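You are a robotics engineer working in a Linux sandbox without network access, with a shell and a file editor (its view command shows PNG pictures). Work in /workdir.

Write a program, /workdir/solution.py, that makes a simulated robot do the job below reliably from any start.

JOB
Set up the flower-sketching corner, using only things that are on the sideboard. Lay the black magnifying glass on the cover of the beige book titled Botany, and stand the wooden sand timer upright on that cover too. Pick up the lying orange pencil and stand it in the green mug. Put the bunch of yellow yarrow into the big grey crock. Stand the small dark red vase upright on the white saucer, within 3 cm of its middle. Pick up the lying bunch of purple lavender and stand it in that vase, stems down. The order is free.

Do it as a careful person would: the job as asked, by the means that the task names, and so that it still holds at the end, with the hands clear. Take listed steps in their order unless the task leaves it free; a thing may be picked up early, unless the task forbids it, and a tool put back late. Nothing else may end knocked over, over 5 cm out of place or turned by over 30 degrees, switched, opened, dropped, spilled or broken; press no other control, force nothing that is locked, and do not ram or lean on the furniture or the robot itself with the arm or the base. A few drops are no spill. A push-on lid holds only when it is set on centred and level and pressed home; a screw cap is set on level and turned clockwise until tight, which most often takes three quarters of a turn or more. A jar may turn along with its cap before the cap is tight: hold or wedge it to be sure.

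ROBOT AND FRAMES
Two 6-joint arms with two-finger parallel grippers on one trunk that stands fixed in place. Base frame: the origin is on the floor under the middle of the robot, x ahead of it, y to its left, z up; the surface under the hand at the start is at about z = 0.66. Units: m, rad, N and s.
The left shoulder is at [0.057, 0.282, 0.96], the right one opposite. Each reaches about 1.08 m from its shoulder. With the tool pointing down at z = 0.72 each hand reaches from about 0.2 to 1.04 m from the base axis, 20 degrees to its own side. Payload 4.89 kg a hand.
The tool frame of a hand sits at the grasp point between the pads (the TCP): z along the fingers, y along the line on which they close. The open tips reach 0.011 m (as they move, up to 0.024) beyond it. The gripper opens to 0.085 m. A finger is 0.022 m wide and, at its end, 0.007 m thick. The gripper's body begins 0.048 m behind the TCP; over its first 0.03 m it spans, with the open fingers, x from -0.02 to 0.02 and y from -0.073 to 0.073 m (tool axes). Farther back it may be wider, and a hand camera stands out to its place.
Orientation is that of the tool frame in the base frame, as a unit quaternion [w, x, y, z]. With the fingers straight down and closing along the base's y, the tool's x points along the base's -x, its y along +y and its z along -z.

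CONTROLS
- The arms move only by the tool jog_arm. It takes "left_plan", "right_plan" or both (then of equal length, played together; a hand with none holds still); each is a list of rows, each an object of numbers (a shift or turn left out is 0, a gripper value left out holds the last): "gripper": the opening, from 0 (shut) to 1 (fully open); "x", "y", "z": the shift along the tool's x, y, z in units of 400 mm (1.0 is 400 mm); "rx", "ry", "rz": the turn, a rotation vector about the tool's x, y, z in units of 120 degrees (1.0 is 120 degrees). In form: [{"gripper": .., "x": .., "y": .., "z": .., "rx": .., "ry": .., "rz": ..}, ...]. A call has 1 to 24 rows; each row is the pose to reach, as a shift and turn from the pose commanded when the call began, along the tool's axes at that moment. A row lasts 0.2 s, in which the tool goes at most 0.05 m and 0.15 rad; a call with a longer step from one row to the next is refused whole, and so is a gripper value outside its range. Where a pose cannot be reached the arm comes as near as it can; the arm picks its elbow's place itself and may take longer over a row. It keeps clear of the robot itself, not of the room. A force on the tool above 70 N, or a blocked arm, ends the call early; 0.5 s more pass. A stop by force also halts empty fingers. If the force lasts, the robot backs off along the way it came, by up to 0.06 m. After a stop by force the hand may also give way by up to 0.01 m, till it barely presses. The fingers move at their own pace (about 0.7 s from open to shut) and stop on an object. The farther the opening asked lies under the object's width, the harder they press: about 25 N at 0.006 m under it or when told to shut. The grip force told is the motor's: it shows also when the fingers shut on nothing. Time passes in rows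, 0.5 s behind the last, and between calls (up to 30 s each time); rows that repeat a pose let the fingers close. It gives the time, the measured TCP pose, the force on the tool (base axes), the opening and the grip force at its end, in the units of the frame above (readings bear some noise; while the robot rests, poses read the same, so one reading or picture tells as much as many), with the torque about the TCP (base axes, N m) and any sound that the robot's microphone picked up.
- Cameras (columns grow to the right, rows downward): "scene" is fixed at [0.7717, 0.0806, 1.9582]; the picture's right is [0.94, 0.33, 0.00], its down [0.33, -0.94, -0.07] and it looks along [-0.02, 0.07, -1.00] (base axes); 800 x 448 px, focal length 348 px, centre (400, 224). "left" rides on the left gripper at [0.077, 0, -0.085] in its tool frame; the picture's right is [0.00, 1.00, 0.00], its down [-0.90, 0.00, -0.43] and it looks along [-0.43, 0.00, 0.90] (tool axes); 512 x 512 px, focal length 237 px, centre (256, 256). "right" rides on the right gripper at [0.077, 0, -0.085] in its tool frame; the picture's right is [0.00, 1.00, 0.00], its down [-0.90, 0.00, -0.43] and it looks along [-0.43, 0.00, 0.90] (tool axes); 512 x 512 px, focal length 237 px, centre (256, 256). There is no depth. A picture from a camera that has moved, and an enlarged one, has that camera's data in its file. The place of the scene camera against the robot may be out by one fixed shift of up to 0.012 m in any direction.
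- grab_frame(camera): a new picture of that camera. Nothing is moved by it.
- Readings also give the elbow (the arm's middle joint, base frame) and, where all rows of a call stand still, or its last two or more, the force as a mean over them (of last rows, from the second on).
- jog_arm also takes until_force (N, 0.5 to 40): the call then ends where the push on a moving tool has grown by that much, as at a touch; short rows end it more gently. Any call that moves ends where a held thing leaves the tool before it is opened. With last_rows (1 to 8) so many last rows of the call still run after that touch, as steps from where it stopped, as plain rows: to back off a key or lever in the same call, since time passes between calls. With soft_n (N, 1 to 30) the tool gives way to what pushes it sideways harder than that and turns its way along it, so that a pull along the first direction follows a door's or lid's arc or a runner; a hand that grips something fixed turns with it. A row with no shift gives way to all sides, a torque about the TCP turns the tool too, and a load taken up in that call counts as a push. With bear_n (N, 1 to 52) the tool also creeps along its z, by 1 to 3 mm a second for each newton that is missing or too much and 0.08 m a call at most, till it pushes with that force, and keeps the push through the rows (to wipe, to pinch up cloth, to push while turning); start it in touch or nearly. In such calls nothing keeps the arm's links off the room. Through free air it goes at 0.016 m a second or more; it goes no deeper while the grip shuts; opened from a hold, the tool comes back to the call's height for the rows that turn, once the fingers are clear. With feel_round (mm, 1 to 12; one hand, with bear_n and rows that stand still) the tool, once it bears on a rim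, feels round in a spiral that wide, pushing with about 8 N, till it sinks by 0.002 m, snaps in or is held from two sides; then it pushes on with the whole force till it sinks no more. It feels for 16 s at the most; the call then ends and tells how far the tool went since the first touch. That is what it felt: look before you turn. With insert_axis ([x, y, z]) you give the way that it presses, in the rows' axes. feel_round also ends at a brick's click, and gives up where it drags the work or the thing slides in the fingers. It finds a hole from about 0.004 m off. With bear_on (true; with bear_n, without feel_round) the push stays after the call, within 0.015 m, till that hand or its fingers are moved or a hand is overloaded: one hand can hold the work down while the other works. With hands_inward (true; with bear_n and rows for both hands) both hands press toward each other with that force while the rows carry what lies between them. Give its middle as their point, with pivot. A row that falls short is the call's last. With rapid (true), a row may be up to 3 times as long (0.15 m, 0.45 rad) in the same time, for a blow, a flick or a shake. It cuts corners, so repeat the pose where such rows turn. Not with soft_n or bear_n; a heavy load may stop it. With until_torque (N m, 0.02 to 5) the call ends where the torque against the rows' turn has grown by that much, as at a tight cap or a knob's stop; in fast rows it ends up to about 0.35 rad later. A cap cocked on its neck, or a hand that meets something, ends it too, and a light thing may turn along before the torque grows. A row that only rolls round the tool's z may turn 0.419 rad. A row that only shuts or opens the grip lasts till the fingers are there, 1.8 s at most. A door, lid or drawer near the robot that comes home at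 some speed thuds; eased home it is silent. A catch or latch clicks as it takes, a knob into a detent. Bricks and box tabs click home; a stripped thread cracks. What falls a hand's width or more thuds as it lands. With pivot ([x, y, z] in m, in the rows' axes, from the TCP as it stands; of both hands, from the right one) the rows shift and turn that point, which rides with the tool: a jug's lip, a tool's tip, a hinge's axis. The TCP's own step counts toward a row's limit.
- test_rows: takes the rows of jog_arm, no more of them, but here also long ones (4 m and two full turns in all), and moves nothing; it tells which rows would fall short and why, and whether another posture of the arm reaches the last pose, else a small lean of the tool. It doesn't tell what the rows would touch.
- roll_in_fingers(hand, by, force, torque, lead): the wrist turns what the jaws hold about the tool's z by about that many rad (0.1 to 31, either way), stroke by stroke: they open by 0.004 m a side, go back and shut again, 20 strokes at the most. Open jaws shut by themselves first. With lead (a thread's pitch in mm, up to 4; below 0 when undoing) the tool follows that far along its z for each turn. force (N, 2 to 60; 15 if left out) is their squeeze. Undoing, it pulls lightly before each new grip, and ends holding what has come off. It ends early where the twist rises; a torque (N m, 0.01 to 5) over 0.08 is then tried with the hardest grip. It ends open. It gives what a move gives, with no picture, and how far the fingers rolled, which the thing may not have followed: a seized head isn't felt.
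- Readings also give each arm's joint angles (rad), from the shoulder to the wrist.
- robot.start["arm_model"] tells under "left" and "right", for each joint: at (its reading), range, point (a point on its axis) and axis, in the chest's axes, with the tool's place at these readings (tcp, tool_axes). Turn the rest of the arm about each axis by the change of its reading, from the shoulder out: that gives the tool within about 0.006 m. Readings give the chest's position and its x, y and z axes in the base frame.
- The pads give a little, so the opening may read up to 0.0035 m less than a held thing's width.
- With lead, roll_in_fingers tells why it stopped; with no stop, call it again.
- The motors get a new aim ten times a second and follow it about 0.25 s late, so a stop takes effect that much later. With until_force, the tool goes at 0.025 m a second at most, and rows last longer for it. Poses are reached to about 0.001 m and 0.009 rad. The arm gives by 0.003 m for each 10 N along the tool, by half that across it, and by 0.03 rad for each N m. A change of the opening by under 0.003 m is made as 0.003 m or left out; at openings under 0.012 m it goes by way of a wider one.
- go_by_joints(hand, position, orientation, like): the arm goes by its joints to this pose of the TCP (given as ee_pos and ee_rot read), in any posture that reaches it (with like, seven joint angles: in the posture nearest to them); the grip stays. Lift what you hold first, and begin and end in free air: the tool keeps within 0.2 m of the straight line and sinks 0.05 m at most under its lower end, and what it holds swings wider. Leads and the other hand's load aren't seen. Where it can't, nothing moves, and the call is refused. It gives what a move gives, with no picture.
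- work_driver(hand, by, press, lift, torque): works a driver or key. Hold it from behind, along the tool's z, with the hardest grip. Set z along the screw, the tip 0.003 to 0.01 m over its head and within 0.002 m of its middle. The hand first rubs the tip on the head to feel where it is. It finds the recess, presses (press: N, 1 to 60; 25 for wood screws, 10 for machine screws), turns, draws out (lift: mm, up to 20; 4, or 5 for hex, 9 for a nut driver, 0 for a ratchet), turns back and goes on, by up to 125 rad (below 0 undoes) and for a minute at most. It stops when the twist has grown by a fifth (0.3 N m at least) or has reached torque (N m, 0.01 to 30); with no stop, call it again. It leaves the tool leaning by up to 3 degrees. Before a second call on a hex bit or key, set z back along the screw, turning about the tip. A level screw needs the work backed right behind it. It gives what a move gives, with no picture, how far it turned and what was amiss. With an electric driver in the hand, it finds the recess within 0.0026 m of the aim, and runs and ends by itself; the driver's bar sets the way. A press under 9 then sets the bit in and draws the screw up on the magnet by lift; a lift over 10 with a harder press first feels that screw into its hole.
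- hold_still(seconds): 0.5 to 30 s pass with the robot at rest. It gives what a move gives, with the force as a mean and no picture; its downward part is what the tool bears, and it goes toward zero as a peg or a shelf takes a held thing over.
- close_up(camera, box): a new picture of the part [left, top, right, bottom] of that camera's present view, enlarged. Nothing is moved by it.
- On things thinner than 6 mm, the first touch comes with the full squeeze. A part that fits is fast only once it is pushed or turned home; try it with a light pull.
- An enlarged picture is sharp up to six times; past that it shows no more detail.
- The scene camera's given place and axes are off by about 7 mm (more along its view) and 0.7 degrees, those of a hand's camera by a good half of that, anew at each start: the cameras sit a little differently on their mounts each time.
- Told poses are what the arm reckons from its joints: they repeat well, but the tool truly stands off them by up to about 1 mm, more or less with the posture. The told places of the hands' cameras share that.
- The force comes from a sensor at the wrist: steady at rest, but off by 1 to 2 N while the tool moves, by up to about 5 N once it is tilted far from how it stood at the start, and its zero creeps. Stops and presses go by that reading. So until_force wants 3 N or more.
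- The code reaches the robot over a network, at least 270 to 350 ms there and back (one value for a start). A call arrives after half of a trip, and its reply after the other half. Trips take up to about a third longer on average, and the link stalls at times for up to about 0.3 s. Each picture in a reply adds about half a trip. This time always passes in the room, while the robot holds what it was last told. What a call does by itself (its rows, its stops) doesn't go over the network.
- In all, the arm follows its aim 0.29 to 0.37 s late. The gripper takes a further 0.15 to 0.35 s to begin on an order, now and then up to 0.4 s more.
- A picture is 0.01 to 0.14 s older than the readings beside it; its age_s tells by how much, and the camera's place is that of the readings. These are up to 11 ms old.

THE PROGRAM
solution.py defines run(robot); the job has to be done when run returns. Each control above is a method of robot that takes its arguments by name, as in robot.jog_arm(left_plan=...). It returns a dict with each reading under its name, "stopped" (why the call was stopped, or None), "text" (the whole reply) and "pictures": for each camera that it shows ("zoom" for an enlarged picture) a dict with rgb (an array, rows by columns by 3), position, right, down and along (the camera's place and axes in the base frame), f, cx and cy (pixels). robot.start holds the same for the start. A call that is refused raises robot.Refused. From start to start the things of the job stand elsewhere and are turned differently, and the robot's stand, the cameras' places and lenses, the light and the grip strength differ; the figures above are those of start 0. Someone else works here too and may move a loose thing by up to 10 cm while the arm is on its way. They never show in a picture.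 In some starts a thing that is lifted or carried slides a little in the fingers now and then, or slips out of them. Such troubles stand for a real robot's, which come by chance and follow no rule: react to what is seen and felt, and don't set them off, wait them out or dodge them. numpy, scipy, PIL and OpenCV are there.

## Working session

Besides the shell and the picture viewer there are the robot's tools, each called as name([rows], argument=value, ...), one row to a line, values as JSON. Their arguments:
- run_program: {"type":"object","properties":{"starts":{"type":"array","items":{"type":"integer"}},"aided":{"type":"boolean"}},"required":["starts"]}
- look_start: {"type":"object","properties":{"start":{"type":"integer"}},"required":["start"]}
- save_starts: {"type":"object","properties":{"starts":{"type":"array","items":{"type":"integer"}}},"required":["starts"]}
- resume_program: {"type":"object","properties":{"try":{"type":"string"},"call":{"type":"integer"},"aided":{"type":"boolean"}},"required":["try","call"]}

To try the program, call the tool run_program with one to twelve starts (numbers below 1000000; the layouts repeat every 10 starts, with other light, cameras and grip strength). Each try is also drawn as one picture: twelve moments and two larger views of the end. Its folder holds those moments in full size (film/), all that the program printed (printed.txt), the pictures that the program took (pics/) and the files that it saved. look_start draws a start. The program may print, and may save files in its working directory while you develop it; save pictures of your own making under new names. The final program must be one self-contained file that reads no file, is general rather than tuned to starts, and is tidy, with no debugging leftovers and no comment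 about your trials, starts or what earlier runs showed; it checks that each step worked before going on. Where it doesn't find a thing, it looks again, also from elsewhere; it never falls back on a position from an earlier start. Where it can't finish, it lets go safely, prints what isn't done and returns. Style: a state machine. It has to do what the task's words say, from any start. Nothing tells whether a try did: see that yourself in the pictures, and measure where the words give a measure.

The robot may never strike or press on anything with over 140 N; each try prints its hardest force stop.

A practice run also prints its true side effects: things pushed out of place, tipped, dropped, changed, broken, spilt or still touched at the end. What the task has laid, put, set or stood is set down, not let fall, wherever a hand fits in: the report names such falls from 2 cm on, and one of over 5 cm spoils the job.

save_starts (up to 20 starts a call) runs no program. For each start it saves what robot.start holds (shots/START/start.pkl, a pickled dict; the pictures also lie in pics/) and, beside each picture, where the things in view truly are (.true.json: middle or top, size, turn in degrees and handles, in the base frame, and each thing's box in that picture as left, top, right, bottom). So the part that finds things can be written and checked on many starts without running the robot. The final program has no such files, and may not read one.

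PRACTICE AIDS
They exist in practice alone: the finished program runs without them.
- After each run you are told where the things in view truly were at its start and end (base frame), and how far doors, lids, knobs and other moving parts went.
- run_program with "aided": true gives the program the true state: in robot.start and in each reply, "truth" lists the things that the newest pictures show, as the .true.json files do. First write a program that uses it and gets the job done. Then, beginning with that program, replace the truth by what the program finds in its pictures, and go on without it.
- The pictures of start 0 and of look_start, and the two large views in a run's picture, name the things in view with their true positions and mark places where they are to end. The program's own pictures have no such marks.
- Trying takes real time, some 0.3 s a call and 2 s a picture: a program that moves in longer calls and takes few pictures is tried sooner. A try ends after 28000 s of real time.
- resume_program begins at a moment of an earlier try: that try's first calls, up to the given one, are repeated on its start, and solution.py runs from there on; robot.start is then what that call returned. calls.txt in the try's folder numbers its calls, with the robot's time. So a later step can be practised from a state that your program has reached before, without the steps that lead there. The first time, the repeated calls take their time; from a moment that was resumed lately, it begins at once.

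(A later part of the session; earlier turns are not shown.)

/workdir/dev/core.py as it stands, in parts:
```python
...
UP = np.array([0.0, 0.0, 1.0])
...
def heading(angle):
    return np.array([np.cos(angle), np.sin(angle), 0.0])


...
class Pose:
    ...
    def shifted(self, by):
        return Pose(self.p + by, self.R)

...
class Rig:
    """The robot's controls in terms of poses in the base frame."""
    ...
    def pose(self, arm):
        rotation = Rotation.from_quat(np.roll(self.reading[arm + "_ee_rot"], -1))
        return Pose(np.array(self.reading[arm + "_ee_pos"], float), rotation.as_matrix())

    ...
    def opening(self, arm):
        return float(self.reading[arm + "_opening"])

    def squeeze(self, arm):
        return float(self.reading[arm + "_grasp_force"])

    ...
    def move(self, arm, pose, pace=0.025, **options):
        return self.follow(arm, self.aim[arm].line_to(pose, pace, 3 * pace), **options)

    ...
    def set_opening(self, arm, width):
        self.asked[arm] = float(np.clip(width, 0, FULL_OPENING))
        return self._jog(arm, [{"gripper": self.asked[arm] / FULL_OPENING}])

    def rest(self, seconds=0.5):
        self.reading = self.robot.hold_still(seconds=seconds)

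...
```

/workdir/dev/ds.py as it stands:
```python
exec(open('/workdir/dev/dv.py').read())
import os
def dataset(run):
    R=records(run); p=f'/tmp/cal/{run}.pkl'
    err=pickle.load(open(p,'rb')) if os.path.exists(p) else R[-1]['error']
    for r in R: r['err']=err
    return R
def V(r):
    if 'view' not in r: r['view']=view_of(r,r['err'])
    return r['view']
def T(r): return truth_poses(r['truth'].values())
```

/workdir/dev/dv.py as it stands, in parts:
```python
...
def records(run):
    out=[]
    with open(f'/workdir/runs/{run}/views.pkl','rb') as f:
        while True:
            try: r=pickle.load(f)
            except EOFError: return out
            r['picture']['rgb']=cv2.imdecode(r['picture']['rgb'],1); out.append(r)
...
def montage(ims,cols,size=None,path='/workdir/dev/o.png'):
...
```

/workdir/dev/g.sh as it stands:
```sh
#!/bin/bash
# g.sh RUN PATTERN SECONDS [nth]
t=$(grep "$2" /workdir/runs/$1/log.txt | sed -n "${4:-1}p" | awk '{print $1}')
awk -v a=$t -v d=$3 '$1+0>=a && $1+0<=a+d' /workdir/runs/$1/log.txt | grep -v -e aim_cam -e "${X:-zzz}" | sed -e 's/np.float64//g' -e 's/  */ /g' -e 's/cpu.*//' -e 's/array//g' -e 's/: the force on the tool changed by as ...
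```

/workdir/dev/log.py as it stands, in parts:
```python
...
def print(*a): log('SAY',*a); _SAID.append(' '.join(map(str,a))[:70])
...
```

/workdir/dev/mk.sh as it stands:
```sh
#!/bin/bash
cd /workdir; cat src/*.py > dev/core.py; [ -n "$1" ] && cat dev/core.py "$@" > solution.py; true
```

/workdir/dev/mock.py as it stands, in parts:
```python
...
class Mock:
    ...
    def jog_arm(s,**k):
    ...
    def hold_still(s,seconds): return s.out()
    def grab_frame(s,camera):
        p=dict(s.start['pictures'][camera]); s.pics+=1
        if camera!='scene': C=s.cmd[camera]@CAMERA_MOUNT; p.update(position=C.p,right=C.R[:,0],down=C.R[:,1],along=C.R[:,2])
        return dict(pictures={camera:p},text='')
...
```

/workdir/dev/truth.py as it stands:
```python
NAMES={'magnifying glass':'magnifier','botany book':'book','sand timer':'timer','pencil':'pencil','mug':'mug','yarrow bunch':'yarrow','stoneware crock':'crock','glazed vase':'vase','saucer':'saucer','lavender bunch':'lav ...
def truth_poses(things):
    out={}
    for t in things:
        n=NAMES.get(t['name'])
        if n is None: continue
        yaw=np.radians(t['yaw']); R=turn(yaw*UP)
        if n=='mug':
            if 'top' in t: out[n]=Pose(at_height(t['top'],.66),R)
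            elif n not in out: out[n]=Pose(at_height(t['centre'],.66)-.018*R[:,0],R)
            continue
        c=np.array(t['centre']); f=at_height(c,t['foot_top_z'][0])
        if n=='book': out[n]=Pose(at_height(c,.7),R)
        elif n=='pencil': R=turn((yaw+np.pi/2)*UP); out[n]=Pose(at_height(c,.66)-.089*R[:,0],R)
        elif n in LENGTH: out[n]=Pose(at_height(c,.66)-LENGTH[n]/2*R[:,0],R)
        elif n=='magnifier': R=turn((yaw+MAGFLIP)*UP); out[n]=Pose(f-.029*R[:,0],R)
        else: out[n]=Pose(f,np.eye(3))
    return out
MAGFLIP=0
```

View /workdir/dev/o.png

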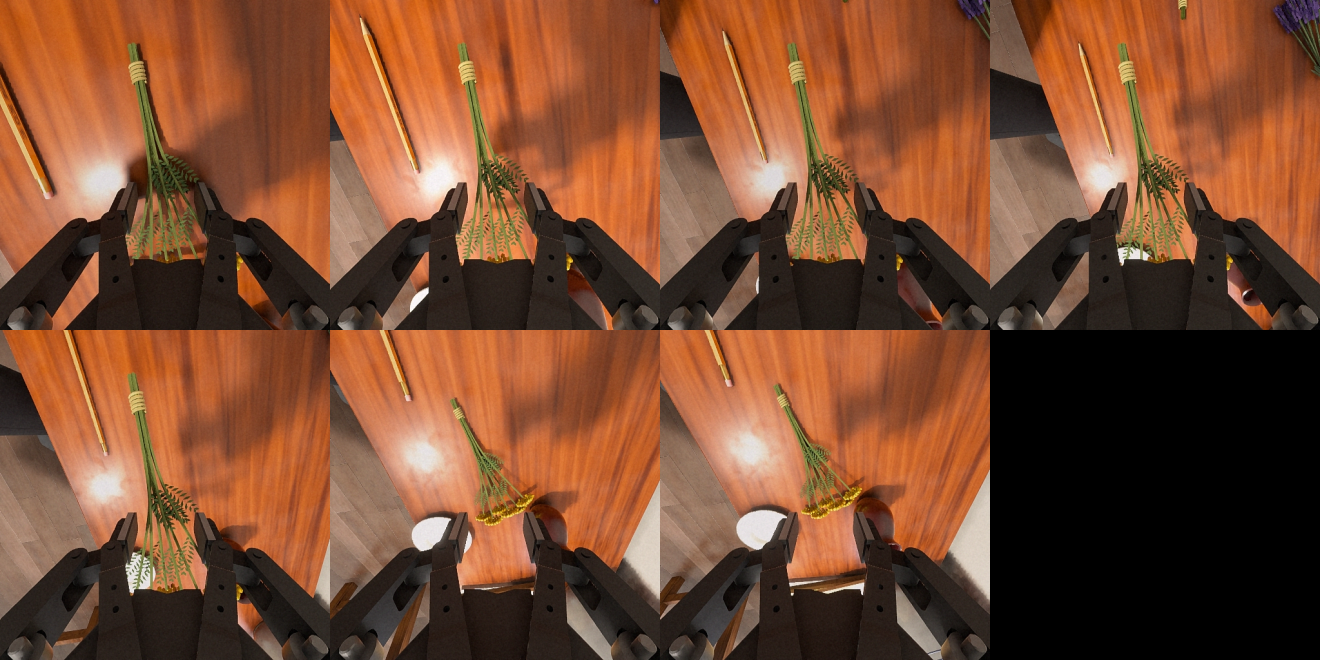

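```bash
cd /workdir; bash dev/g.sh 029_start44 'CARRY yarrow' 50 1 | head -50;  cat > /tmp/a1.py <<'E'
exec(open('/workdir/dev/ds.py').read())
ims=[]
for run in ('029_start44','029_start41','029_start45','029_start47'):
    R=records(run)
    k=[i for i,r in enumerate(R) if r['hold']=='heads'][:2]
    print(run,k,[R[i]['state'] for i in k])
    ims+=[R[i]['picture']['rgb'] for i in k[:1]]
montage(ims,2,(512,512))
E
python3 /tmp/a1.py
```

```text
 187.1 holds (True, 0.05, 6.7)
 187.1 end grasp ([0.401, 0.167, 0.745], -35.0, 1) 
 187.1 CARRY yarrow call 86
 195.4 holds (True, 0.05, 7.3)
 195.4 end carry ([0.45, 0.087, 0.871], -167.0, 91) 
 195.4 HAND_OVER yarrow call 88
 195.4 plan heads left flip 1.0 cost 4.1 lean 90 side -1.0 down [ 0.8646 -0.0826 0.873 ] 
 195.4 APPROACH yarrow call 88
 200.4 holds (True, 0.05, 7.9)
 200.4 see heads #29x1 0.76/1.00 [0.442 0.087 0.96 ] -105 find_heads
 202.2 end approach ([0.45, 0.087, 0.871], -167.0, 91) 
 202.2 GRASP yarrow call 92
 208.7 grip l 36.0: 38.1/5.4
 210.4 grip l 39.5: 40.0/0.0
 211.9 grip l 34.6: 37.7/6.7
 211.9 ODD 98 ['stopped in row 1 (left hand): LEFT']
 214.0 grip r 68.0: 68.4/0.6
 216.1 ODD 100 ['heard: thu']
 217.8 grip l 31.6: 31.4/0.1
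 219.5 grip l 28.5: 28.9/0.1
 219.5 holds (False, 0.0289, 0.1)
 219.5 end grasp ([0.444, 0.002, 0.667], 83.0, 171) 
 219.5 SAY grasp: the thing has left the fingers
 219.5 RECOVER yarrow call 101
 221.2 grip l 25.4: 25.5/0.1
 223.0 grip l 22.4: 22.9/0.1
 223.0 holds (False, 0.0229, 0.1)
 225.1 grip l 80.0: 80.3/0.0
 228.8 end recover ([0.444, 0.002, 0.667], 83.0, 171) 
 228.8 SEARCH yarrow call 105

029_start44 [29, 30] ['approach', 'search']
029_start41 [29, 30] ['approach', 'align']
029_start45 [29, 30] ['approach', 'align']
029_start47 [29, 30] ['approach', 'align']
```

View /workdir/dev/o.png

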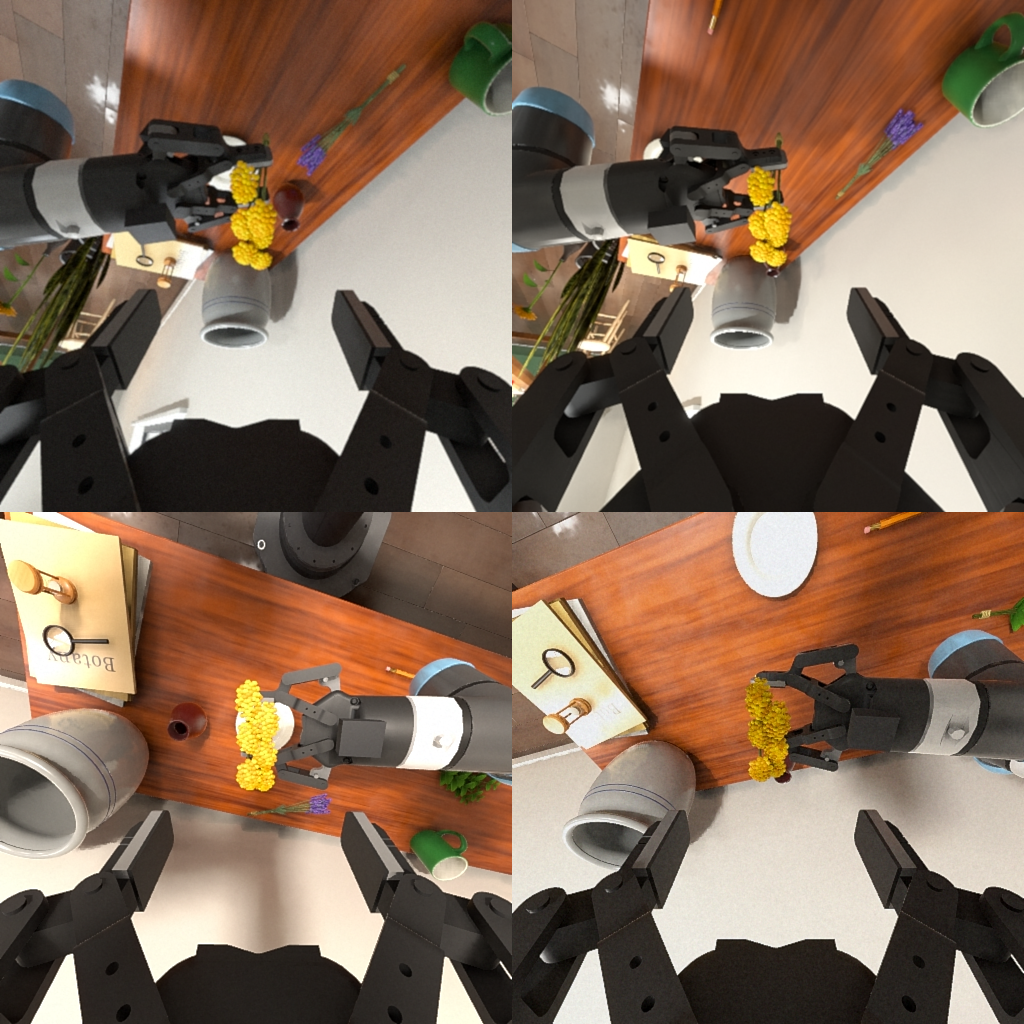

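```bash
cd /workdir; bash dev/g.sh 029_start46 'GRASP lavender' 40 1 | head -40; for r in runs/02[789]_*; do echo -n "$(basename $r | sed s/_start/:/): "; awk '/GRASP lavender/{f=1} /SET_DOWN|CHOOSE|RECOVER/{f=0} f' $r/log.txt | grep -e ' grip ' -e ODD -e 'holds' -e 'GRASP' -e 'CARRY' | sed -E -e 's/^ *[0-9.]+ +//' -e 's/grip . //' -e 's/holds \((True|False), 0.0([0-9]+), ([0-9.]+)\)/h\2,\3/' -e 's/ODD [0-9]+ jog_arm .*row ([0-9]+).*(left the tool|as much).*/X\1\2/' -e 's/X[0-9]+as much//' -e 's/left the tool/L/' -e 's/ lavender call [0-9]+//' -e 's/GRASP/G/' -e 's/CARRY/C/'| tr '\n' ' ' | cut -c1-300; echo; done
```

```text
 339.4 end approach ([0.535, 0.198, 0.671], 139.0, 2) 
 339.4 GRASP lavender call 149
 341.2 see lavender #45x1 0.67/1.00 [0.611 0.132 0.66 ] 139 match_in_place
 344.9 ODD 153 ['stopped in row 7 (right hand)']
 348.3 feel_for_top 0.0012
 348.3 see lavender #46x1 0.67/0.78 [0.614 0.13 0.66 ] 139 match_in_place
 348.3 ODD 156 ['stopped in row 1 (right hand): LEFT']
 351.6 grip r 45.0: 45.5/0.6
 352.7 grip r 45.0: 45.5/1.2
 352.7 ODD 158 ['stopped in row 1 (right hand): LEFT']
 355.3 grip r 42.0: 52.0/0.0
 357.4 grip r 42.0: 45.2/0.1
 358.8 grip r 38.9: 38.3/27.1
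 358.8 see lavender #47x1 0.69/0.62 [0.609 0.123 0.66 ] 135 match_in_place
 358.8 holds (True, 0.0383, 27.1)
 358.8 ODD 162 ['stopped in row 3 (right hand): LEFT']
 361.1 end grasp ([0.535, 0.195, 0.671], 137.0, 2) 
 361.1 SAY grasp: stopped in row 3 (right hand): LEFT
 361.1 RECOVER lavender call 162
 362.9 grip r 35.9: 36.0/0.0
 364.8 grip r 32.8: 32.8/0.1
 364.8 holds (False, 0.0328, 0.1)
 366.5 grip r 64.0: 64.1/0.1
 370.4 end recover ([0.535, 0.195, 0.671], 137.0, 2) 
 370.4 SEARCH lavender call 166

027:1: G  45.0: 47.2/5.1 48.5: 49.7/0.5 43.6: 46.8/7.5 h468,7.5 h464,7.9 C h464,7.7 85.0: 84.8/0.1 h464,7.4 

027:5: G  45.0: 46.7/7.1 h467,7.1 h467,6.5 C h467,6.6 85.0: 85.1/0.1 h467,6.7 

028:20: G  45.0: 47.3/5.8 48.5: 49.6/0.7 43.6: 46.4/8.6 h464,8.6 h464,8.5 C h461,7.0 85.0: 84.7/0.0 h461,7.1 

028:23: G  45.0: 47.1/4.4 48.5: 49.5/0.0 43.6: 46.8/6.7 h468,6.7 h468,6.4 C h468,7.1 h468,6.2 

028:26: G  45.0: 47.5/5.2 48.5: 50.2/0.3 43.6: 47.2/7.2 h472,7.2 h472,7.7 C h472,8.1 h472,7.8 

028:28: 
028:31: G  45.0: 47.1/4.7 48.5: 49.8/0.0 43.6: 46.7/7.3 h467,7.3 h467,7.0 C h464,6.1 85.0: 85.1/0.0 h464,5.9 

028:32: G  45.0: 47.2/4.3 48.5: 49.6/0.0 43.6: 46.8/7.0 h468,7.0 h468,6.4 C h468,6.9 h468,6.3 C h468,6.9 h468,6.3 

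028:34: G  45.0: 46.6/5.5 48.5: 49.2/0.8 43.6: 46.2/8.3 h462,8.3 h462,8.0 C h462,7.8 h462,7.6 C h462,8.0 h462,8.0 

028:35: G  45.0: 47.3/6.1 48.5: 49.3/1.2 43.6: 46.7/11.1 h467,11.1 h467,10.0 C h461,6.0 85.0: 85.3/0.0 h461,6.3 

028:37: G  45.0: 47.2/4.4 48.5: 49.7/0.0 43.6: 46.4/10.8 h464,10.8 h46,9.4 C h456,5.2 h456,5.3 

028:39: G  45.0: 47.3/5.5 48.5: 49.7/0.0 43.6: 46.3/7.7 h463,7.7 h463,7.2 C h463,8.0 h463,7.8 C h463,7.9 h463,7.6 

029:28: G  45.0: 45.6/0.2 42.0: 43.5/4.6 45.5: 46.1/0.1 40.6: 42.9/7.6 h429,7.6 X4L G  45.0: 45.1/0.0 42.0: 43.5/3.9 45.5: 46.1/0.1 40.6: 41.9/5.3 44.1: 44.5/0.0 39.2: 41.6/7.0 h416,7.0 h416,6.1 C h416,7.1 h416,7.0 

029:38: G  45.0: 45.3/1.0 42.0: 43.7/4.2 45.5: 46.0/0.1 40.6: 42.3/6.4 44.1: 44.4/0.1 39.2: 41.6/6.4 42.7: 41.6/6.5 37.8: 41.2/9.3 h412,9.3 h412,9.8 C h412,9.5 h412,9.4 

029:40: G  45.0: 46.7/17.7 h467,17.7 42.0: 44.7/9.9 h447,9.9 C h447,10.1 85.0: 85.3/0.0 h447,9.5 

029:41: G  45.0: 47.3/4.7 48.5: 49.6/0.0 43.6: 46.4/7.6 h464,7.6 h464,8.6 C h464,8.0 85.0: 84.8/0.0 h464,7.8 

029:42: 
029:43: G  45.0: 47.1/4.4 48.5: 48.7/0.9 43.6: 46.5/6.6 h465,6.6 h465,6.8 C h465,6.9 h465,6.3 

029:44: G  45.0: 47.4/4.3 48.5: 48.5/0.0 43.6: 46.2/8.2 h462,8.2 h462,7.4 C h462,7.8 h462,8.0 C h462,6.6 h462,7.3 

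029:45: G  45.0: 47.3/6.5 h473,6.5 h473,5.4 C h473,5.9 85.0: 84.8/0.1 h473,5.5 

029:46: G  X1L 45.0: 45.5/0.6 45.0: 45.5/1.2 X1L 42.0: 52.0/0.0 42.0: 45.2/0.1 38.9: 38.3/27.1 h383,27.1 X3L G  45.0: 44.8/0.2 42.0: 40.9/2.1 X1L 38.9: 38.0/28.1 X1L 38.9: 40.9/0.1 38.9: 40.3/4.7 42.4: 42.5/0.0 X1L 37.5: 38.3/5.2 37.5: 38.3/5.0 41.0: 40.9/0.1 36.1: 38.0/6.2 39.6: 40.0/1.1 34.7: 37.6/10.4 h3

029:47: G  45.0: 47.1/4.3 48.5: 49.5/0.2 43.6: 46.8/8.1 h468,8.1 h465,7.2 C h465,7.5 h465,6.9 

029:48: G  45.0: 46.0/3.8 48.5: 48.4/0.1 43.6: 44.4/3.4 47.1: 47.2/0.8 42.2: 44.0/4.0 45.7: 46.4/0.5 40.8: 43.2/7.5 h432,7.5 h432,6.5 C h432,7.0 85.0: 85.2/0.1 h432,6.6 

029:49: G  45.0: 47.1/4.5 48.5: 49.8/0.3 43.6: 46.4/9.3 h464,9.3 h464,8.9 C h464,9.4 h464,8.9 
```

```bash
cd /workdir; sed -n '155,163p' runs/029_start46/calls.txt; cat > solution.py <<'E'
def run(robot):
    r=robot.start
    out=[]
    def st(r): out.append(f"{r['time_s']:.1f}:{r['right_opening']*1000:.1f}/{r['right_grasp_force']:.1f}z{r['right_ft_force'][2]:.0f}"+('!' if r.get('stopped') else ''))
    st(r)
    for k in range(6): st(robot.hold_still(seconds=.5))
    print(*out)
E
```

```text
155 348.7 s grab_frame
156 351.6 s jog_arm
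157 352.7 s jog_arm
158 355.3 s jog_arm
159 357.4 s jog_arm
160 358.8 s jog_arm
161 359.1 s grab_frame
162 361.1 s jog_arm
163 362.9 s jog_arm
```

resume_program(try="029_start46", call=158)

```text
start 46: the program ran to its end; ended at 364 s after 6 calls; force stops 0; side effects: cut lavender broken; cut lavender is still touched; picture: runs/031_start46/film.png
truly, at the start (base frame, m): magnifying glass middle [0.467, -0.169, 0.664], turned 126.0 degrees; botany book middle [0.738, -0.272, 0.696], turned -36.0 degrees; sand timer middle [0.68, 0.204, 0.7], turned 46.0 degrees; pencil middle [0.241, 0.127, 0.664], turned 45.0 degrees; mug top [0.36, 0.435, 0.667], turned 14.0 degrees; yarrow bunch middle [0.4, 0.176, 0.678], turned -49.0 degrees; stoneware crock middle [0.867, -0.077, 0.779], turned -45.0 degrees; glazed vase middle [0.733, 0.033, 0.715], turned -32.0 degrees; saucer middle [0.525, -0.052, 0.669], turned -142.0 degrees; lavender bunch middle [0.535, 0.198, 0.671], turned 139.0 degrees
truly, at the end (base frame, m): magnifying glass middle [0.718, -0.303, 0.704], turned 134.0 degrees; botany book middle [0.738, -0.272, 0.696], turned -36.0 degrees; sand timer middle [0.765, -0.246, 0.74], turned 16.0 degrees; pencil middle [0.241, 0.127, 0.664], turned 45.0 degrees; mug top [0.36, 0.435, 0.667], turned 14.0 degrees; yarrow bunch middle [0.87, -0.089, 0.746], turned -130.0 degrees; stoneware crock middle [0.867, -0.077, 0.779], turned -45.0 degrees; glazed vase middle [0.525, -0.049, 0.72], turned -33.0 degrees; saucer middle [0.525, -0.052, 0.669], turned -141.0 degrees; lavender bunch middle [0.536, 0.197, 0.671], turned 138.0 degrees; red vase top [0.525, -0.049, 0.67], turned -33.0 degrees; mug middle [0.377, 0.439, 0.707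], turned 14.0 degrees; mint bunch middle [0.229, 0.376, 0.67], turned 127.0 degrees
truly, parts that move: right sideboard door turns from 0 (shut) to 100 (open) degrees: 0 at the start, 0 to 0 on the way, 0 at the end; middle sideboard door turns from 0 (shut) to 100 (open) degrees: 0 at the start, 0 to 0 on the way, 0 at the end
355.3:52.0/0.0z0! 356.7:43.2/0.0z2 358.0:41.9/4.6z3 359.4:41.9/4.3z3 360.8:41.9/3.9z3 362.1:41.9/4.5z3 363.4:41.9/4.2z3
```

resume_program(try="029_start46", call=157)

```text
start 46: the program ran to its end; ended at 361 s after 6 calls; force stops 0; side effects: cut lavender broken; cut lavender is still touched; picture: runs/032_start46/film.png
truly, at the start (base frame, m): magnifying glass middle [0.467, -0.169, 0.664], turned 126.0 degrees; botany book middle [0.738, -0.272, 0.696], turned -36.0 degrees; sand timer middle [0.68, 0.204, 0.7], turned 46.0 degrees; pencil middle [0.241, 0.127, 0.664], turned 45.0 degrees; mug top [0.36, 0.435, 0.667], turned 14.0 degrees; yarrow bunch middle [0.4, 0.176, 0.678], turned -49.0 degrees; stoneware crock middle [0.867, -0.077, 0.779], turned -45.0 degrees; glazed vase middle [0.733, 0.033, 0.715], turned -32.0 degrees; saucer middle [0.525, -0.052, 0.669], turned -142.0 degrees; lavender bunch middle [0.535, 0.198, 0.671], turned 139.0 degrees
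truly, at the end (base frame, m): magnifying glass middle [0.718, -0.303, 0.704], turned 134.0 degrees; botany book middle [0.738, -0.272, 0.696], turned -36.0 degrees; sand timer middle [0.765, -0.246, 0.74], turned 16.0 degrees; pencil middle [0.241, 0.127, 0.664], turned 45.0 degrees; mug top [0.36, 0.435, 0.667], turned 14.0 degrees; yarrow bunch middle [0.87, -0.089, 0.746], turned -130.0 degrees; stoneware crock middle [0.867, -0.077, 0.779], turned -45.0 degrees; glazed vase middle [0.525, -0.049, 0.72], turned -33.0 degrees; saucer middle [0.525, -0.052, 0.669], turned -141.0 degrees; lavender bunch middle [0.535, 0.197, 0.671], turned 139.0 degrees; red vase top [0.525, -0.049, 0.67], turned -33.0 degrees; mug middle [0.377, 0.439, 0.707], turned 14.0 degrees; mint bunch middle [0.229, 0.376, 0.67], turned 127.0 degrees
truly, parts that move: right sideboard door turns from 0 (shut) to 100 (open) degrees: 0 at the start, 0 to 0 on the way, 0 at the end; middle sideboard door turns from 0 (shut) to 100 (open) degrees: 0 at the start, 0 to 0 on the way, 0 at the end
352.7:45.5/1.1z1 354.1:45.5/0.7z0 355.4:45.5/1.0z0 356.8:45.5/0.9z0 358.1:45.5/1.2z0 359.4:45.5/0.2z0 360.8:45.5/1.1z0
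```

```bash
cd /workdir; cat > /tmp/a1.py <<'E'
exec(open('/workdir/dev/ds.py').read())
R=records('029_start46'); Q=records('029_start47')
k=[i for i,r in enumerate(Q) if r['name']=='lavender' and r['state']=='grasp']
ims=[R[i]['picture']['rgb'][180:420,130:380] for i in (46,47)]+[Q[i]['picture']['rgb'][180:420,130:380] for i in k[1:3]]
montage(ims,2,(560,540))
E
python3 /tmp/a1.py
```

```text
(no output)
```

View /workdir/dev/o.png

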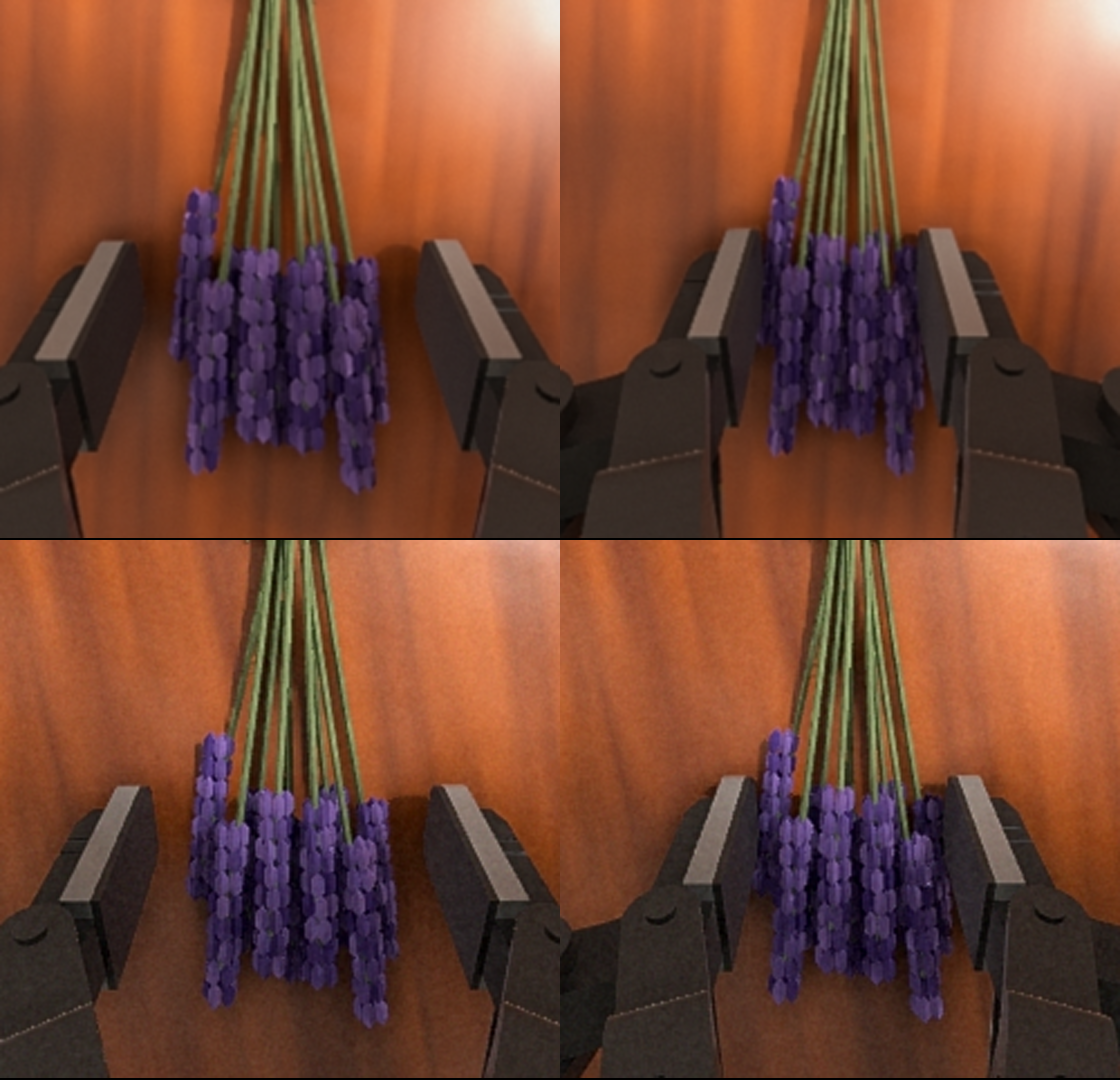

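resume_program(try="029_start46", call=155)

```text
start 46: the program ran to its end; ended at 357 s after 6 calls; force stops 0; side effects: none; picture: runs/033_start46/film.png
truly, at the start (base frame, m): magnifying glass middle [0.467, -0.169, 0.664], turned 126.0 degrees; botany book middle [0.738, -0.272, 0.696], turned -36.0 degrees; sand timer middle [0.68, 0.204, 0.7], turned 46.0 degrees; pencil middle [0.241, 0.127, 0.664], turned 45.0 degrees; mug top [0.36, 0.435, 0.667], turned 14.0 degrees; yarrow bunch middle [0.4, 0.176, 0.678], turned -49.0 degrees; stoneware crock middle [0.867, -0.077, 0.779], turned -45.0 degrees; glazed vase middle [0.733, 0.033, 0.715], turned -32.0 degrees; saucer middle [0.525, -0.052, 0.669], turned -142.0 degrees; lavender bunch middle [0.535, 0.198, 0.671], turned 139.0 degrees
truly, at the end (base frame, m): magnifying glass middle [0.718, -0.303, 0.704], turned 134.0 degrees; botany book middle [0.738, -0.272, 0.696], turned -36.0 degrees; sand timer middle [0.765, -0.246, 0.74], turned 16.0 degrees; pencil middle [0.241, 0.127, 0.664], turned 45.0 degrees; mug top [0.36, 0.435, 0.667], turned 14.0 degrees; yarrow bunch middle [0.87, -0.089, 0.746], turned -130.0 degrees; stoneware crock middle [0.867, -0.077, 0.779], turned -45.0 degrees; glazed vase middle [0.525, -0.049, 0.72], turned -33.0 degrees; saucer middle [0.525, -0.052, 0.669], turned -141.0 degrees; lavender bunch middle [0.535, 0.198, 0.671], turned 139.0 degrees; red vase top [0.525, -0.049, 0.67], turned -33.0 degrees; mug middle [0.377, 0.439, 0.707], turned 14.0 degrees; mint bunch middle [0.229, 0.376, 0.67], turned 127.0 degrees
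truly, parts that move: right sideboard door turns from 0 (shut) to 100 (open) degrees: 0 at the start, 0 to 0 on the way, 0 at the end; middle sideboard door turns from 0 (shut) to 100 (open) degrees: 0 at the start, 0 to 0 on the way, 0 at the end
348.7:64.4/0.0z0 350.2:64.4/0.0z0 351.5:64.4/0.1z0 352.9:64.4/0.0z0 354.2:64.4/0.1z0 355.6:64.4/0.2z0 357.0:64.4/0.1z0
```

```bash
cd /workdir; cat > solution.py <<'E'
def run(robot):
    out=[]; last=[robot.start['time_s']]
    def st(r,a=''):
        out.append(f"{a}{r['right_opening']*1000:.1f}/{r['right_grasp_force']:.0f}"+('!' if r.get('stopped') else '')+(f"t{r['time_s']-last[0]:.1f}" if r['time_s']-last[0]>2.0 else '')); last[0]=r['time_s']
    def g(w): st(robot.jog_arm(right_plan=[dict(gripper=w/85)]),f'{w}:')
    for k in range(8):
        for w in (52.2,49.1,46.0,42.9): g(w)
        st(robot.hold_still(seconds=.5),'>')
        g(58); out.append('\n')
    open('log.txt','w').write(' '.join(out))
E
```

```text
(no output)
```

resume_program(try="029_start46", call=155)

```text
start 46: the program ran to its end; ended at 430 s after 48 calls; force stops 0; side effects: cut lavender broken; picture: runs/034_start46/film.png
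truly, at the start (base frame, m): magnifying glass middle [0.467, -0.169, 0.664], turned 126.0 degrees; botany book middle [0.738, -0.272, 0.696], turned -36.0 degrees; sand timer middle [0.68, 0.204, 0.7], turned 46.0 degrees; pencil middle [0.241, 0.127, 0.664], turned 45.0 degrees; mug top [0.36, 0.435, 0.667], turned 14.0 degrees; yarrow bunch middle [0.4, 0.176, 0.678], turned -49.0 degrees; stoneware crock middle [0.867, -0.077, 0.779], turned -45.0 degrees; glazed vase middle [0.733, 0.033, 0.715], turned -32.0 degrees; saucer middle [0.525, -0.052, 0.669], turned -142.0 degrees; lavender bunch middle [0.535, 0.198, 0.671], turned 139.0 degrees
truly, at the end (base frame, m): magnifying glass middle [0.718, -0.303, 0.704], turned 134.0 degrees; botany book middle [0.738, -0.272, 0.696], turned -36.0 degrees; sand timer middle [0.765, -0.246, 0.74], turned 16.0 degrees; pencil middle [0.241, 0.127, 0.664], turned 45.0 degrees; mug top [0.36, 0.435, 0.667], turned 14.0 degrees; yarrow bunch middle [0.87, -0.089, 0.746], turned -130.0 degrees; stoneware crock middle [0.867, -0.077, 0.779], turned -45.0 degrees; glazed vase middle [0.525, -0.049, 0.72], turned -33.0 degrees; saucer middle [0.525, -0.052, 0.669], turned -141.0 degrees; lavender bunch middle [0.536, 0.194, 0.671], turned 136.0 degrees; mug middle [0.377, 0.439, 0.707], turned 14.0 degrees; mint bunch middle [0.229, 0.376, 0.67], turned 127.0 degrees
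```

```bash
cd /workdir; cat runs/034_start46/log.txt
```

```text
52.2:52.4/0 49.1:49.1/0 46.0:56.0/1 42.9:44.8/7 >44.8/7 58:58.0/0 
 52.2:52.7/0 49.1:48.8/0 46.0:46.4/2 42.9:43.6/7t2.2 >42.8/5 58:58.3/0 
 52.2:52.4/0 49.1:49.1/0 46.0:46.4/0 42.9:43.6/2!t2.1 >43.6/2 58:58.0/0 
 52.2:52.0/0 49.1:49.1/0 46.0:46.4/0 42.9:44.5/0!t2.1 >43.6/0 58:58.9/0 
 52.2:52.7/0 49.1:49.7/0 46.0:45.5/0 42.9:43.2/2 >43.2/2 58:58.0/0 
 52.2:52.0/0 49.1:49.1/0 46.0:46.1/0 42.9:43.6/1 >43.6/0 58:58.3/0 
 52.2:52.4/0 49.1:49.7/0 46.0:46.4/0 42.9:43.6/1 >43.6/1 58:58.9/0 
 52.2:52.7/0 49.1:49.7/0 46.0:45.5/0 42.9:43.2/1 >43.2/1 58:58.0/0 
```

```bash
cd /workdir; grep -e 'plan lavender' runs/02[89]_*/log.txt | sed -E 's/.*start([0-9]+).*cost ([0-9.]+) lean ([0-9]+) side ([-0-9.]+).*/\1:\3,\4/' | tr '\n' ' '; cat > /tmp/e2.py <<'E'
def run(robot):
    rig=Rig(robot); arm='right'; out=[]; P=rig.pose(arm); X=heading(np.radians(139)); Y=np.cross(UP,X)
    def g(w):
        t=rig.reading['time_s']; st=rig.set_opening(arm,w/1000); o,f=rig.opening(arm)*1000,rig.squeeze(arm)
        odd=f>13 or (o>w+3 and f<2)
        return ('**' if odd else '')+f"{o:.0f}/{f:.0f}"+('!' if st else '')+('t' if rig.reading['time_s']-t>2.2 else '')
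    for dz,dx in ((.002,0),(0,0),(.002,.01),(0,.01)):
        out.append(f'\ndz {dz} dx {dx}:')
        for k in range(8):
            rig.move(arm,P.shifted(dz*UP+dx*X+.003*(-1)**k*Y),.005)
            out+=[g(w) for w in (49.1,46.0,42.9)]+['|']; g(62)
    open('log.txt','w').write(' '.join(out))
E
bash dev/mk.sh /tmp/e2.py
```

```text
20:10,-1.0 23:20,-1.0 26:20,-1.0 31:10,-1.0 32:20,-1.0 34:20,-1.0 35:10,-1.0 37:20,-1.0 39:20,-1.0 28:11,-1.0 28:11,-1.0 38:11,-1.0 40:10,-1.0 41:10,-1.0 43:20,-1.0 44:20,-1.0 45:10,-1.0 46:20,-1.0 46:20,-1.0 47:20,-1.0 48:5,1.0 49:20,-1.0 
```

resume_program(try="029_start46", call=155)

```text
start 46: the program ran to its end; ended at 623 s after 160 calls; force stops 0; side effects: cut lavender broken; picture: runs/035_start46/film.png
truly, at the start (base frame, m): magnifying glass middle [0.467, -0.169, 0.664], turned 126.0 degrees; botany book middle [0.738, -0.272, 0.696], turned -36.0 degrees; sand timer middle [0.68, 0.204, 0.7], turned 46.0 degrees; pencil middle [0.241, 0.127, 0.664], turned 45.0 degrees; mug top [0.36, 0.435, 0.667], turned 14.0 degrees; yarrow bunch middle [0.4, 0.176, 0.678], turned -49.0 degrees; stoneware crock middle [0.867, -0.077, 0.779], turned -45.0 degrees; glazed vase middle [0.733, 0.033, 0.715], turned -32.0 degrees; saucer middle [0.525, -0.052, 0.669], turned -142.0 degrees; lavender bunch middle [0.535, 0.198, 0.671], turned 139.0 degrees
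truly, at the end (base frame, m): magnifying glass middle [0.718, -0.303, 0.704], turned 134.0 degrees; botany book middle [0.738, -0.272, 0.696], turned -36.0 degrees; sand timer middle [0.765, -0.246, 0.74], turned 16.0 degrees; pencil middle [0.241, 0.127, 0.664], turned 45.0 degrees; mug top [0.36, 0.435, 0.667], turned 14.0 degrees; yarrow bunch middle [0.87, -0.089, 0.746], turned -130.0 degrees; stoneware crock middle [0.867, -0.077, 0.779], turned -45.0 degrees; glazed vase middle [0.525, -0.049, 0.72], turned -33.0 degrees; saucer middle [0.525, -0.052, 0.669], turned -141.0 degrees; lavender bunch middle [0.529, 0.15, 0.671], turned 106.0 degrees; mug middle [0.377, 0.439, 0.707], turned 14.0 degrees; mint bunch middle [0.229, 0.376, 0.67], turned 127.0 degrees
```

```bash
cd /workdir; cat runs/035_start46/log.txt
```

```text
dz 0.002 dx 0: 49/0 47/5 46/13 | 50/0 48/7! **46/13 | 49/0 **50/0! 46/10 | 50/0 47/5 **52/0! | 49/0 46/0 **46/1!t | 50/0 46/0 43/2 | 49/0 46/0 43/0 | 49/0 46/0 44/0 | 
dz 0 dx 0: 49/0 46/0 44/1 | 50/0 46/0 44/2 | 49/0 46/0 44/0 | 50/0 47/0 43/1 | 49/0 47/1 44/1 | 50/0 46/0 42/2 | 49/0 46/0 44/0t | 49/0 46/0 33/0t | 
dz 0.002 dx 0.01: 49/0 46/0 43/0 | 49/0 46/0 43/0 | 49/0 46/0 44/0 | 50/0 46/0 44/0 | 50/0 46/0 44/0 | 50/0 46/0 44/0 | 50/0 46/0 44/0 | 50/0 46/0 44/0 | 
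dz 0 dx 0.01: 50/0 46/0 44/1t | 50/0 46/1 44/0t | 50/0 46/0 42/0 | 50/0 46/0 42/0 | 50/0 46/0 42/0 | 50/0 46/0 42/0 | 50/0 46/0 44/0t | 49/0 46/0 44/0t |
```

```bash
cd /workdir; cat > solution.py <<'E'
def run(robot):
    out=[]; t0=[robot.start['time_s']]
    def st(r): out.append(f"{r['time_s']-t0[0]:.2f}:{r['right_opening']*1000:.1f}/{r['right_grasp_force']:.0f}"+('!' if r.get('stopped') else '')); return r
    try:
        r=robot.test_rows(right_plan=[dict(z=-.001)]); out.append(str(sorted(r))[:200]+'\n'); t0[0]=r.get('time_s',t0[0])
    except Exception as e: out.append(str(e))
    for k,w in enumerate((45,42,45,42,39)):
        st(robot.jog_arm(right_plan=[dict(gripper=w/85)],left_plan=[dict(z=.005*(-1)**k)]))
        for i in range(7): st(robot.grab_frame(camera='right'))
        r=robot.jog_arm(right_plan=[dict(gripper=62/85)]); t0[0]=r['time_s']; out.append(f'<{w}\n')
    open('log.txt','w').write(' '.join(out))
E
```

```text
(no output)
```

resume_program(try="029_start46", call=155)

```text
start 46: the program crashed; ended at 352 s after 3 calls; force stops 0; side effects: cut lavender broken; cut lavender is still touched; picture: runs/036_start46/film.png
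truly, at the start (base frame, m): magnifying glass middle [0.467, -0.169, 0.664], turned 126.0 degrees; botany book middle [0.738, -0.272, 0.696], turned -36.0 degrees; sand timer middle [0.68, 0.204, 0.7], turned 46.0 degrees; pencil middle [0.241, 0.127, 0.664], turned 45.0 degrees; mug top [0.36, 0.435, 0.667], turned 14.0 degrees; yarrow bunch middle [0.4, 0.176, 0.678], turned -49.0 degrees; stoneware crock middle [0.867, -0.077, 0.779], turned -45.0 degrees; glazed vase middle [0.733, 0.033, 0.715], turned -32.0 degrees; saucer middle [0.525, -0.052, 0.669], turned -142.0 degrees; lavender bunch middle [0.535, 0.198, 0.671], turned 139.0 degrees
truly, at the end (base frame, m): magnifying glass middle [0.718, -0.303, 0.704], turned 134.0 degrees; botany book middle [0.738, -0.272, 0.696], turned -36.0 degrees; sand timer middle [0.765, -0.246, 0.74], turned 16.0 degrees; pencil middle [0.241, 0.127, 0.664], turned 45.0 degrees; mug top [0.36, 0.435, 0.667], turned 14.0 degrees; yarrow bunch middle [0.87, -0.089, 0.746], turned -130.0 degrees; stoneware crock middle [0.867, -0.077, 0.779], turned -45.0 degrees; glazed vase middle [0.525, -0.049, 0.72], turned -33.0 degrees; saucer middle [0.525, -0.052, 0.669], turned -141.0 degrees; lavender bunch middle [0.536, 0.197, 0.671], turned 138.0 degrees; mug middle [0.377, 0.439, 0.707], turned 14.0 degrees; mint bunch middle [0.229, 0.376, 0.67], turned 127.0 degrees
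Traceback (most recent call last):
  File "solution.py", line 9, in run
    for i in range(7): st(robot.grab_frame(camera='right'))
                       ~~^^^^^^^^^^^^^^^^^^^^^^^^^^^^^^^^^^
  File "solution.py", line 3, in st
    def st(r): out.append(f"{r['time_s']-t0[0]:.2f}:{r['right_opening']*1000:.1f}/{r['right_grasp_force']:.0f}"+('!' if r.get('stopped') else '')); return r
                             ~^^^^^^^^^^
KeyError: 'time_s'
```

```bash
cd /workdir; cat runs/036_start46/log.txt
```

```text
cat: runs/036_start46/log.txt: No such file or directory
```

```bash
cd /workdir; cat > solution.py <<'E'
def run(robot):
    t0=robot.start.get('time_s',348.7)
    r=robot.jog_arm(right_plan=[dict(gripper=45/85)],left_plan=[dict(z=.005)])
    print(r['time_s']-t0,r['right_opening'],r['right_grasp_force'],r['stopped'],r['right_ft_force'])
    for i in range(7): r=robot.grab_frame(camera='right')
    print(r['text'][:200])
    r=robot.hold_still(seconds=.5); print(r['time_s']-t0,r['right_opening'],r['right_grasp_force'])
E
```

```text
(no output)
```

resume_program(try="029_start46", call=155)

```text
start 46: the program ran to its end; ended at 356 s after 9 calls; force stops 0; side effects: cut lavender broken; cut lavender is still touched; picture: runs/037_start46/film.png
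truly, at the start (base frame, m): magnifying glass middle [0.467, -0.169, 0.664], turned 126.0 degrees; botany book middle [0.738, -0.272, 0.696], turned -36.0 degrees; sand timer middle [0.68, 0.204, 0.7], turned 46.0 degrees; pencil middle [0.241, 0.127, 0.664], turned 45.0 degrees; mug top [0.36, 0.435, 0.667], turned 14.0 degrees; yarrow bunch middle [0.4, 0.176, 0.678], turned -49.0 degrees; stoneware crock middle [0.867, -0.077, 0.779], turned -45.0 degrees; glazed vase middle [0.733, 0.033, 0.715], turned -32.0 degrees; saucer middle [0.525, -0.052, 0.669], turned -142.0 degrees; lavender bunch middle [0.535, 0.198, 0.671], turned 139.0 degrees
truly, at the end (base frame, m): magnifying glass middle [0.718, -0.303, 0.704], turned 134.0 degrees; botany book middle [0.738, -0.272, 0.696], turned -36.0 degrees; sand timer middle [0.765, -0.246, 0.74], turned 16.0 degrees; pencil middle [0.241, 0.127, 0.664], turned 45.0 degrees; mug top [0.36, 0.435, 0.667], turned 14.0 degrees; yarrow bunch middle [0.87, -0.089, 0.746], turned -130.0 degrees; stoneware crock middle [0.867, -0.077, 0.779], turned -45.0 degrees; glazed vase middle [0.525, -0.049, 0.72], turned -33.0 degrees; saucer middle [0.525, -0.052, 0.669], turned -141.0 degrees; lavender bunch middle [0.536, 0.198, 0.671], turned 138.0 degrees; mug middle [0.377, 0.439, 0.707], turned 14.0 degrees; mint bunch middle [0.229, 0.376, 0.67], turned 127.0 degrees
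2.0 0.0481 0.1 None [-0.7, -0.4, 0.6]
taken
6.900000000000034 0.0455 1.1
```

```bash
cd /workdir; tail -10 runs/037_start46/calls.txt; cat > /tmp/a1.py <<'E'
exec(open('/workdir/dev/dv.py').read())
fs=sorted(glob.glob('/workdir/runs/037_start46/pics/*right.png'))[-8:]; print(fs)
ims=[cv2.imread(f)[200:400,150:360,::-1] for f in fs]
montage(ims,4,(336,320))
E
python3 /tmp/a1.py
```

```text
155 348.7 s grab_frame
156 350.7 s jog_arm
157 351.0 s grab_frame
158 351.6 s grab_frame
159 352.1 s grab_frame
160 352.6 s grab_frame
161 353.2 s grab_frame
162 353.7 s grab_frame
163 354.2 s grab_frame
164 355.6 s hold_still
['/workdir/runs/037_start46/pics/190_right.png', '/workdir/runs/037_start46/pics/192_right.png', '/workdir/runs/037_start46/pics/193_right.png', '/workdir/runs/037_start46/pics/194_right.png', '/workdir/runs/037_start46/pics/195_right.png', '/workdir/runs/037_start46/pics/196_right.png', '/workdir/runs/037_start46/pics/197_right.png', '/workdir/runs/037_start46/pics/198_right.png']
```

View /workdir/dev/o.png

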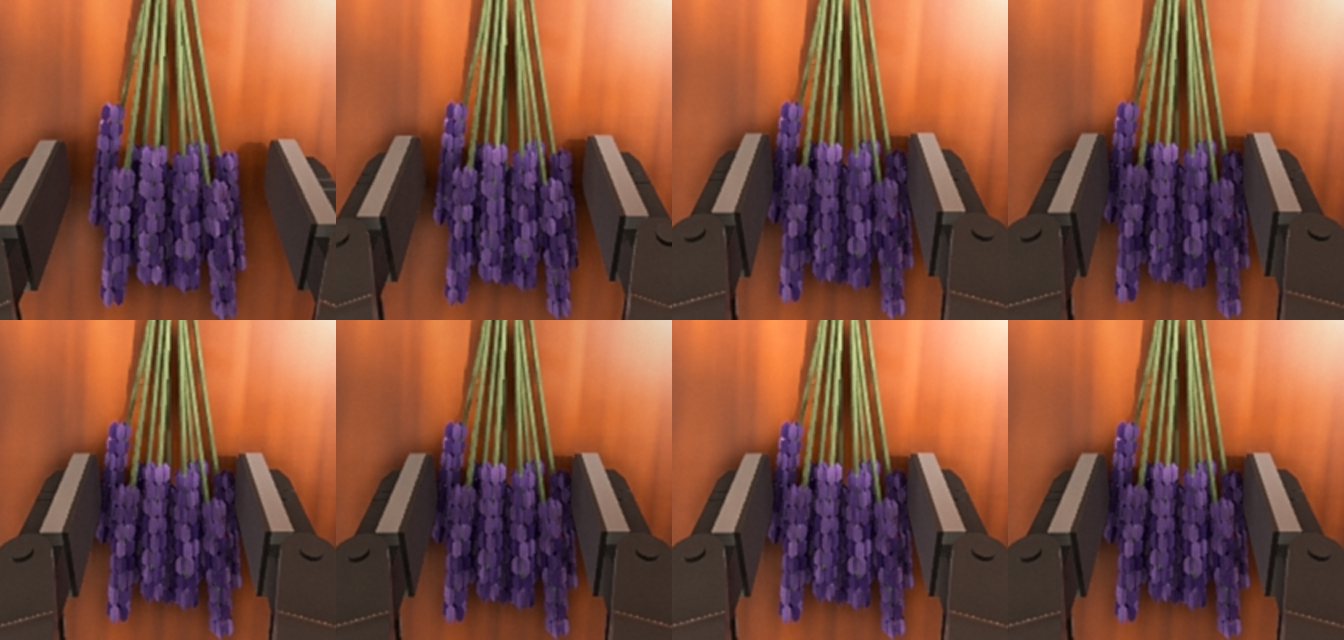

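```bash
cd /workdir; cat > /tmp/e2.py <<'E'
def run(robot):
    rig=Rig(robot); arm='right'; out=[]; P=rig.pose(arm); X=heading(np.radians(139)); Y=np.cross(UP,X)
    def g(w):
        t=rig.reading['time_s']; st=rig.set_opening(arm,w/1000); o,f=rig.opening(arm)*1000,rig.squeeze(arm)
        odd=f>13 or (o>w+3 and f<2)
        return ('**' if odd else '')+f"{w}:{o:.1f}/{f:.0f}"+('!' if st else '')+f"t{rig.reading['time_s']-t:.1f}"
    def r(): rig.rest(); return f">{rig.opening(arm)*1000:.1f}/{rig.squeeze(arm):.0f}"
    rig.rest()
    for k in range(3): out+=[g(42.5),r(),g(64),'|']
    print(*out)
E
bash dev/mk.sh /tmp/e2.py
```

```text
(no output)
```

resume_program(try="029_start46", call=155)

```text
start 46: the program ran to its end; ended at 368 s after 10 calls; force stops 0; side effects: none; picture: runs/038_start46/film.png
truly, at the start (base frame, m): magnifying glass middle [0.467, -0.169, 0.664], turned 126.0 degrees; botany book middle [0.738, -0.272, 0.696], turned -36.0 degrees; sand timer middle [0.68, 0.204, 0.7], turned 46.0 degrees; pencil middle [0.241, 0.127, 0.664], turned 45.0 degrees; mug top [0.36, 0.435, 0.667], turned 14.0 degrees; yarrow bunch middle [0.4, 0.176, 0.678], turned -49.0 degrees; stoneware crock middle [0.867, -0.077, 0.779], turned -45.0 degrees; glazed vase middle [0.733, 0.033, 0.715], turned -32.0 degrees; saucer middle [0.525, -0.052, 0.669], turned -142.0 degrees; lavender bunch middle [0.535, 0.198, 0.671], turned 139.0 degrees
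truly, at the end (base frame, m): magnifying glass middle [0.718, -0.303, 0.704], turned 134.0 degrees; botany book middle [0.738, -0.272, 0.696], turned -36.0 degrees; sand timer middle [0.765, -0.246, 0.74], turned 16.0 degrees; pencil middle [0.241, 0.127, 0.664], turned 45.0 degrees; mug top [0.36, 0.435, 0.667], turned 14.0 degrees; yarrow bunch middle [0.87, -0.089, 0.746], turned -130.0 degrees; stoneware crock middle [0.867, -0.077, 0.779], turned -45.0 degrees; glazed vase middle [0.525, -0.049, 0.72], turned -33.0 degrees; saucer middle [0.525, -0.052, 0.669], turned -141.0 degrees; lavender bunch middle [0.536, 0.196, 0.671], turned 138.0 degrees; mug middle [0.377, 0.439, 0.707], turned 14.0 degrees; mint bunch middle [0.229, 0.376, 0.67], turned 127.0 degrees
42.5:45.5/13t2.2 >45.5/12 64:64.8/0t1.8 | 42.5:45.5/9t2.8 >45.5/10 64:64.4/0t1.8 | 42.5:45.2/12t2.7 >45.2/12 64:64.4/0t1.7 |
```

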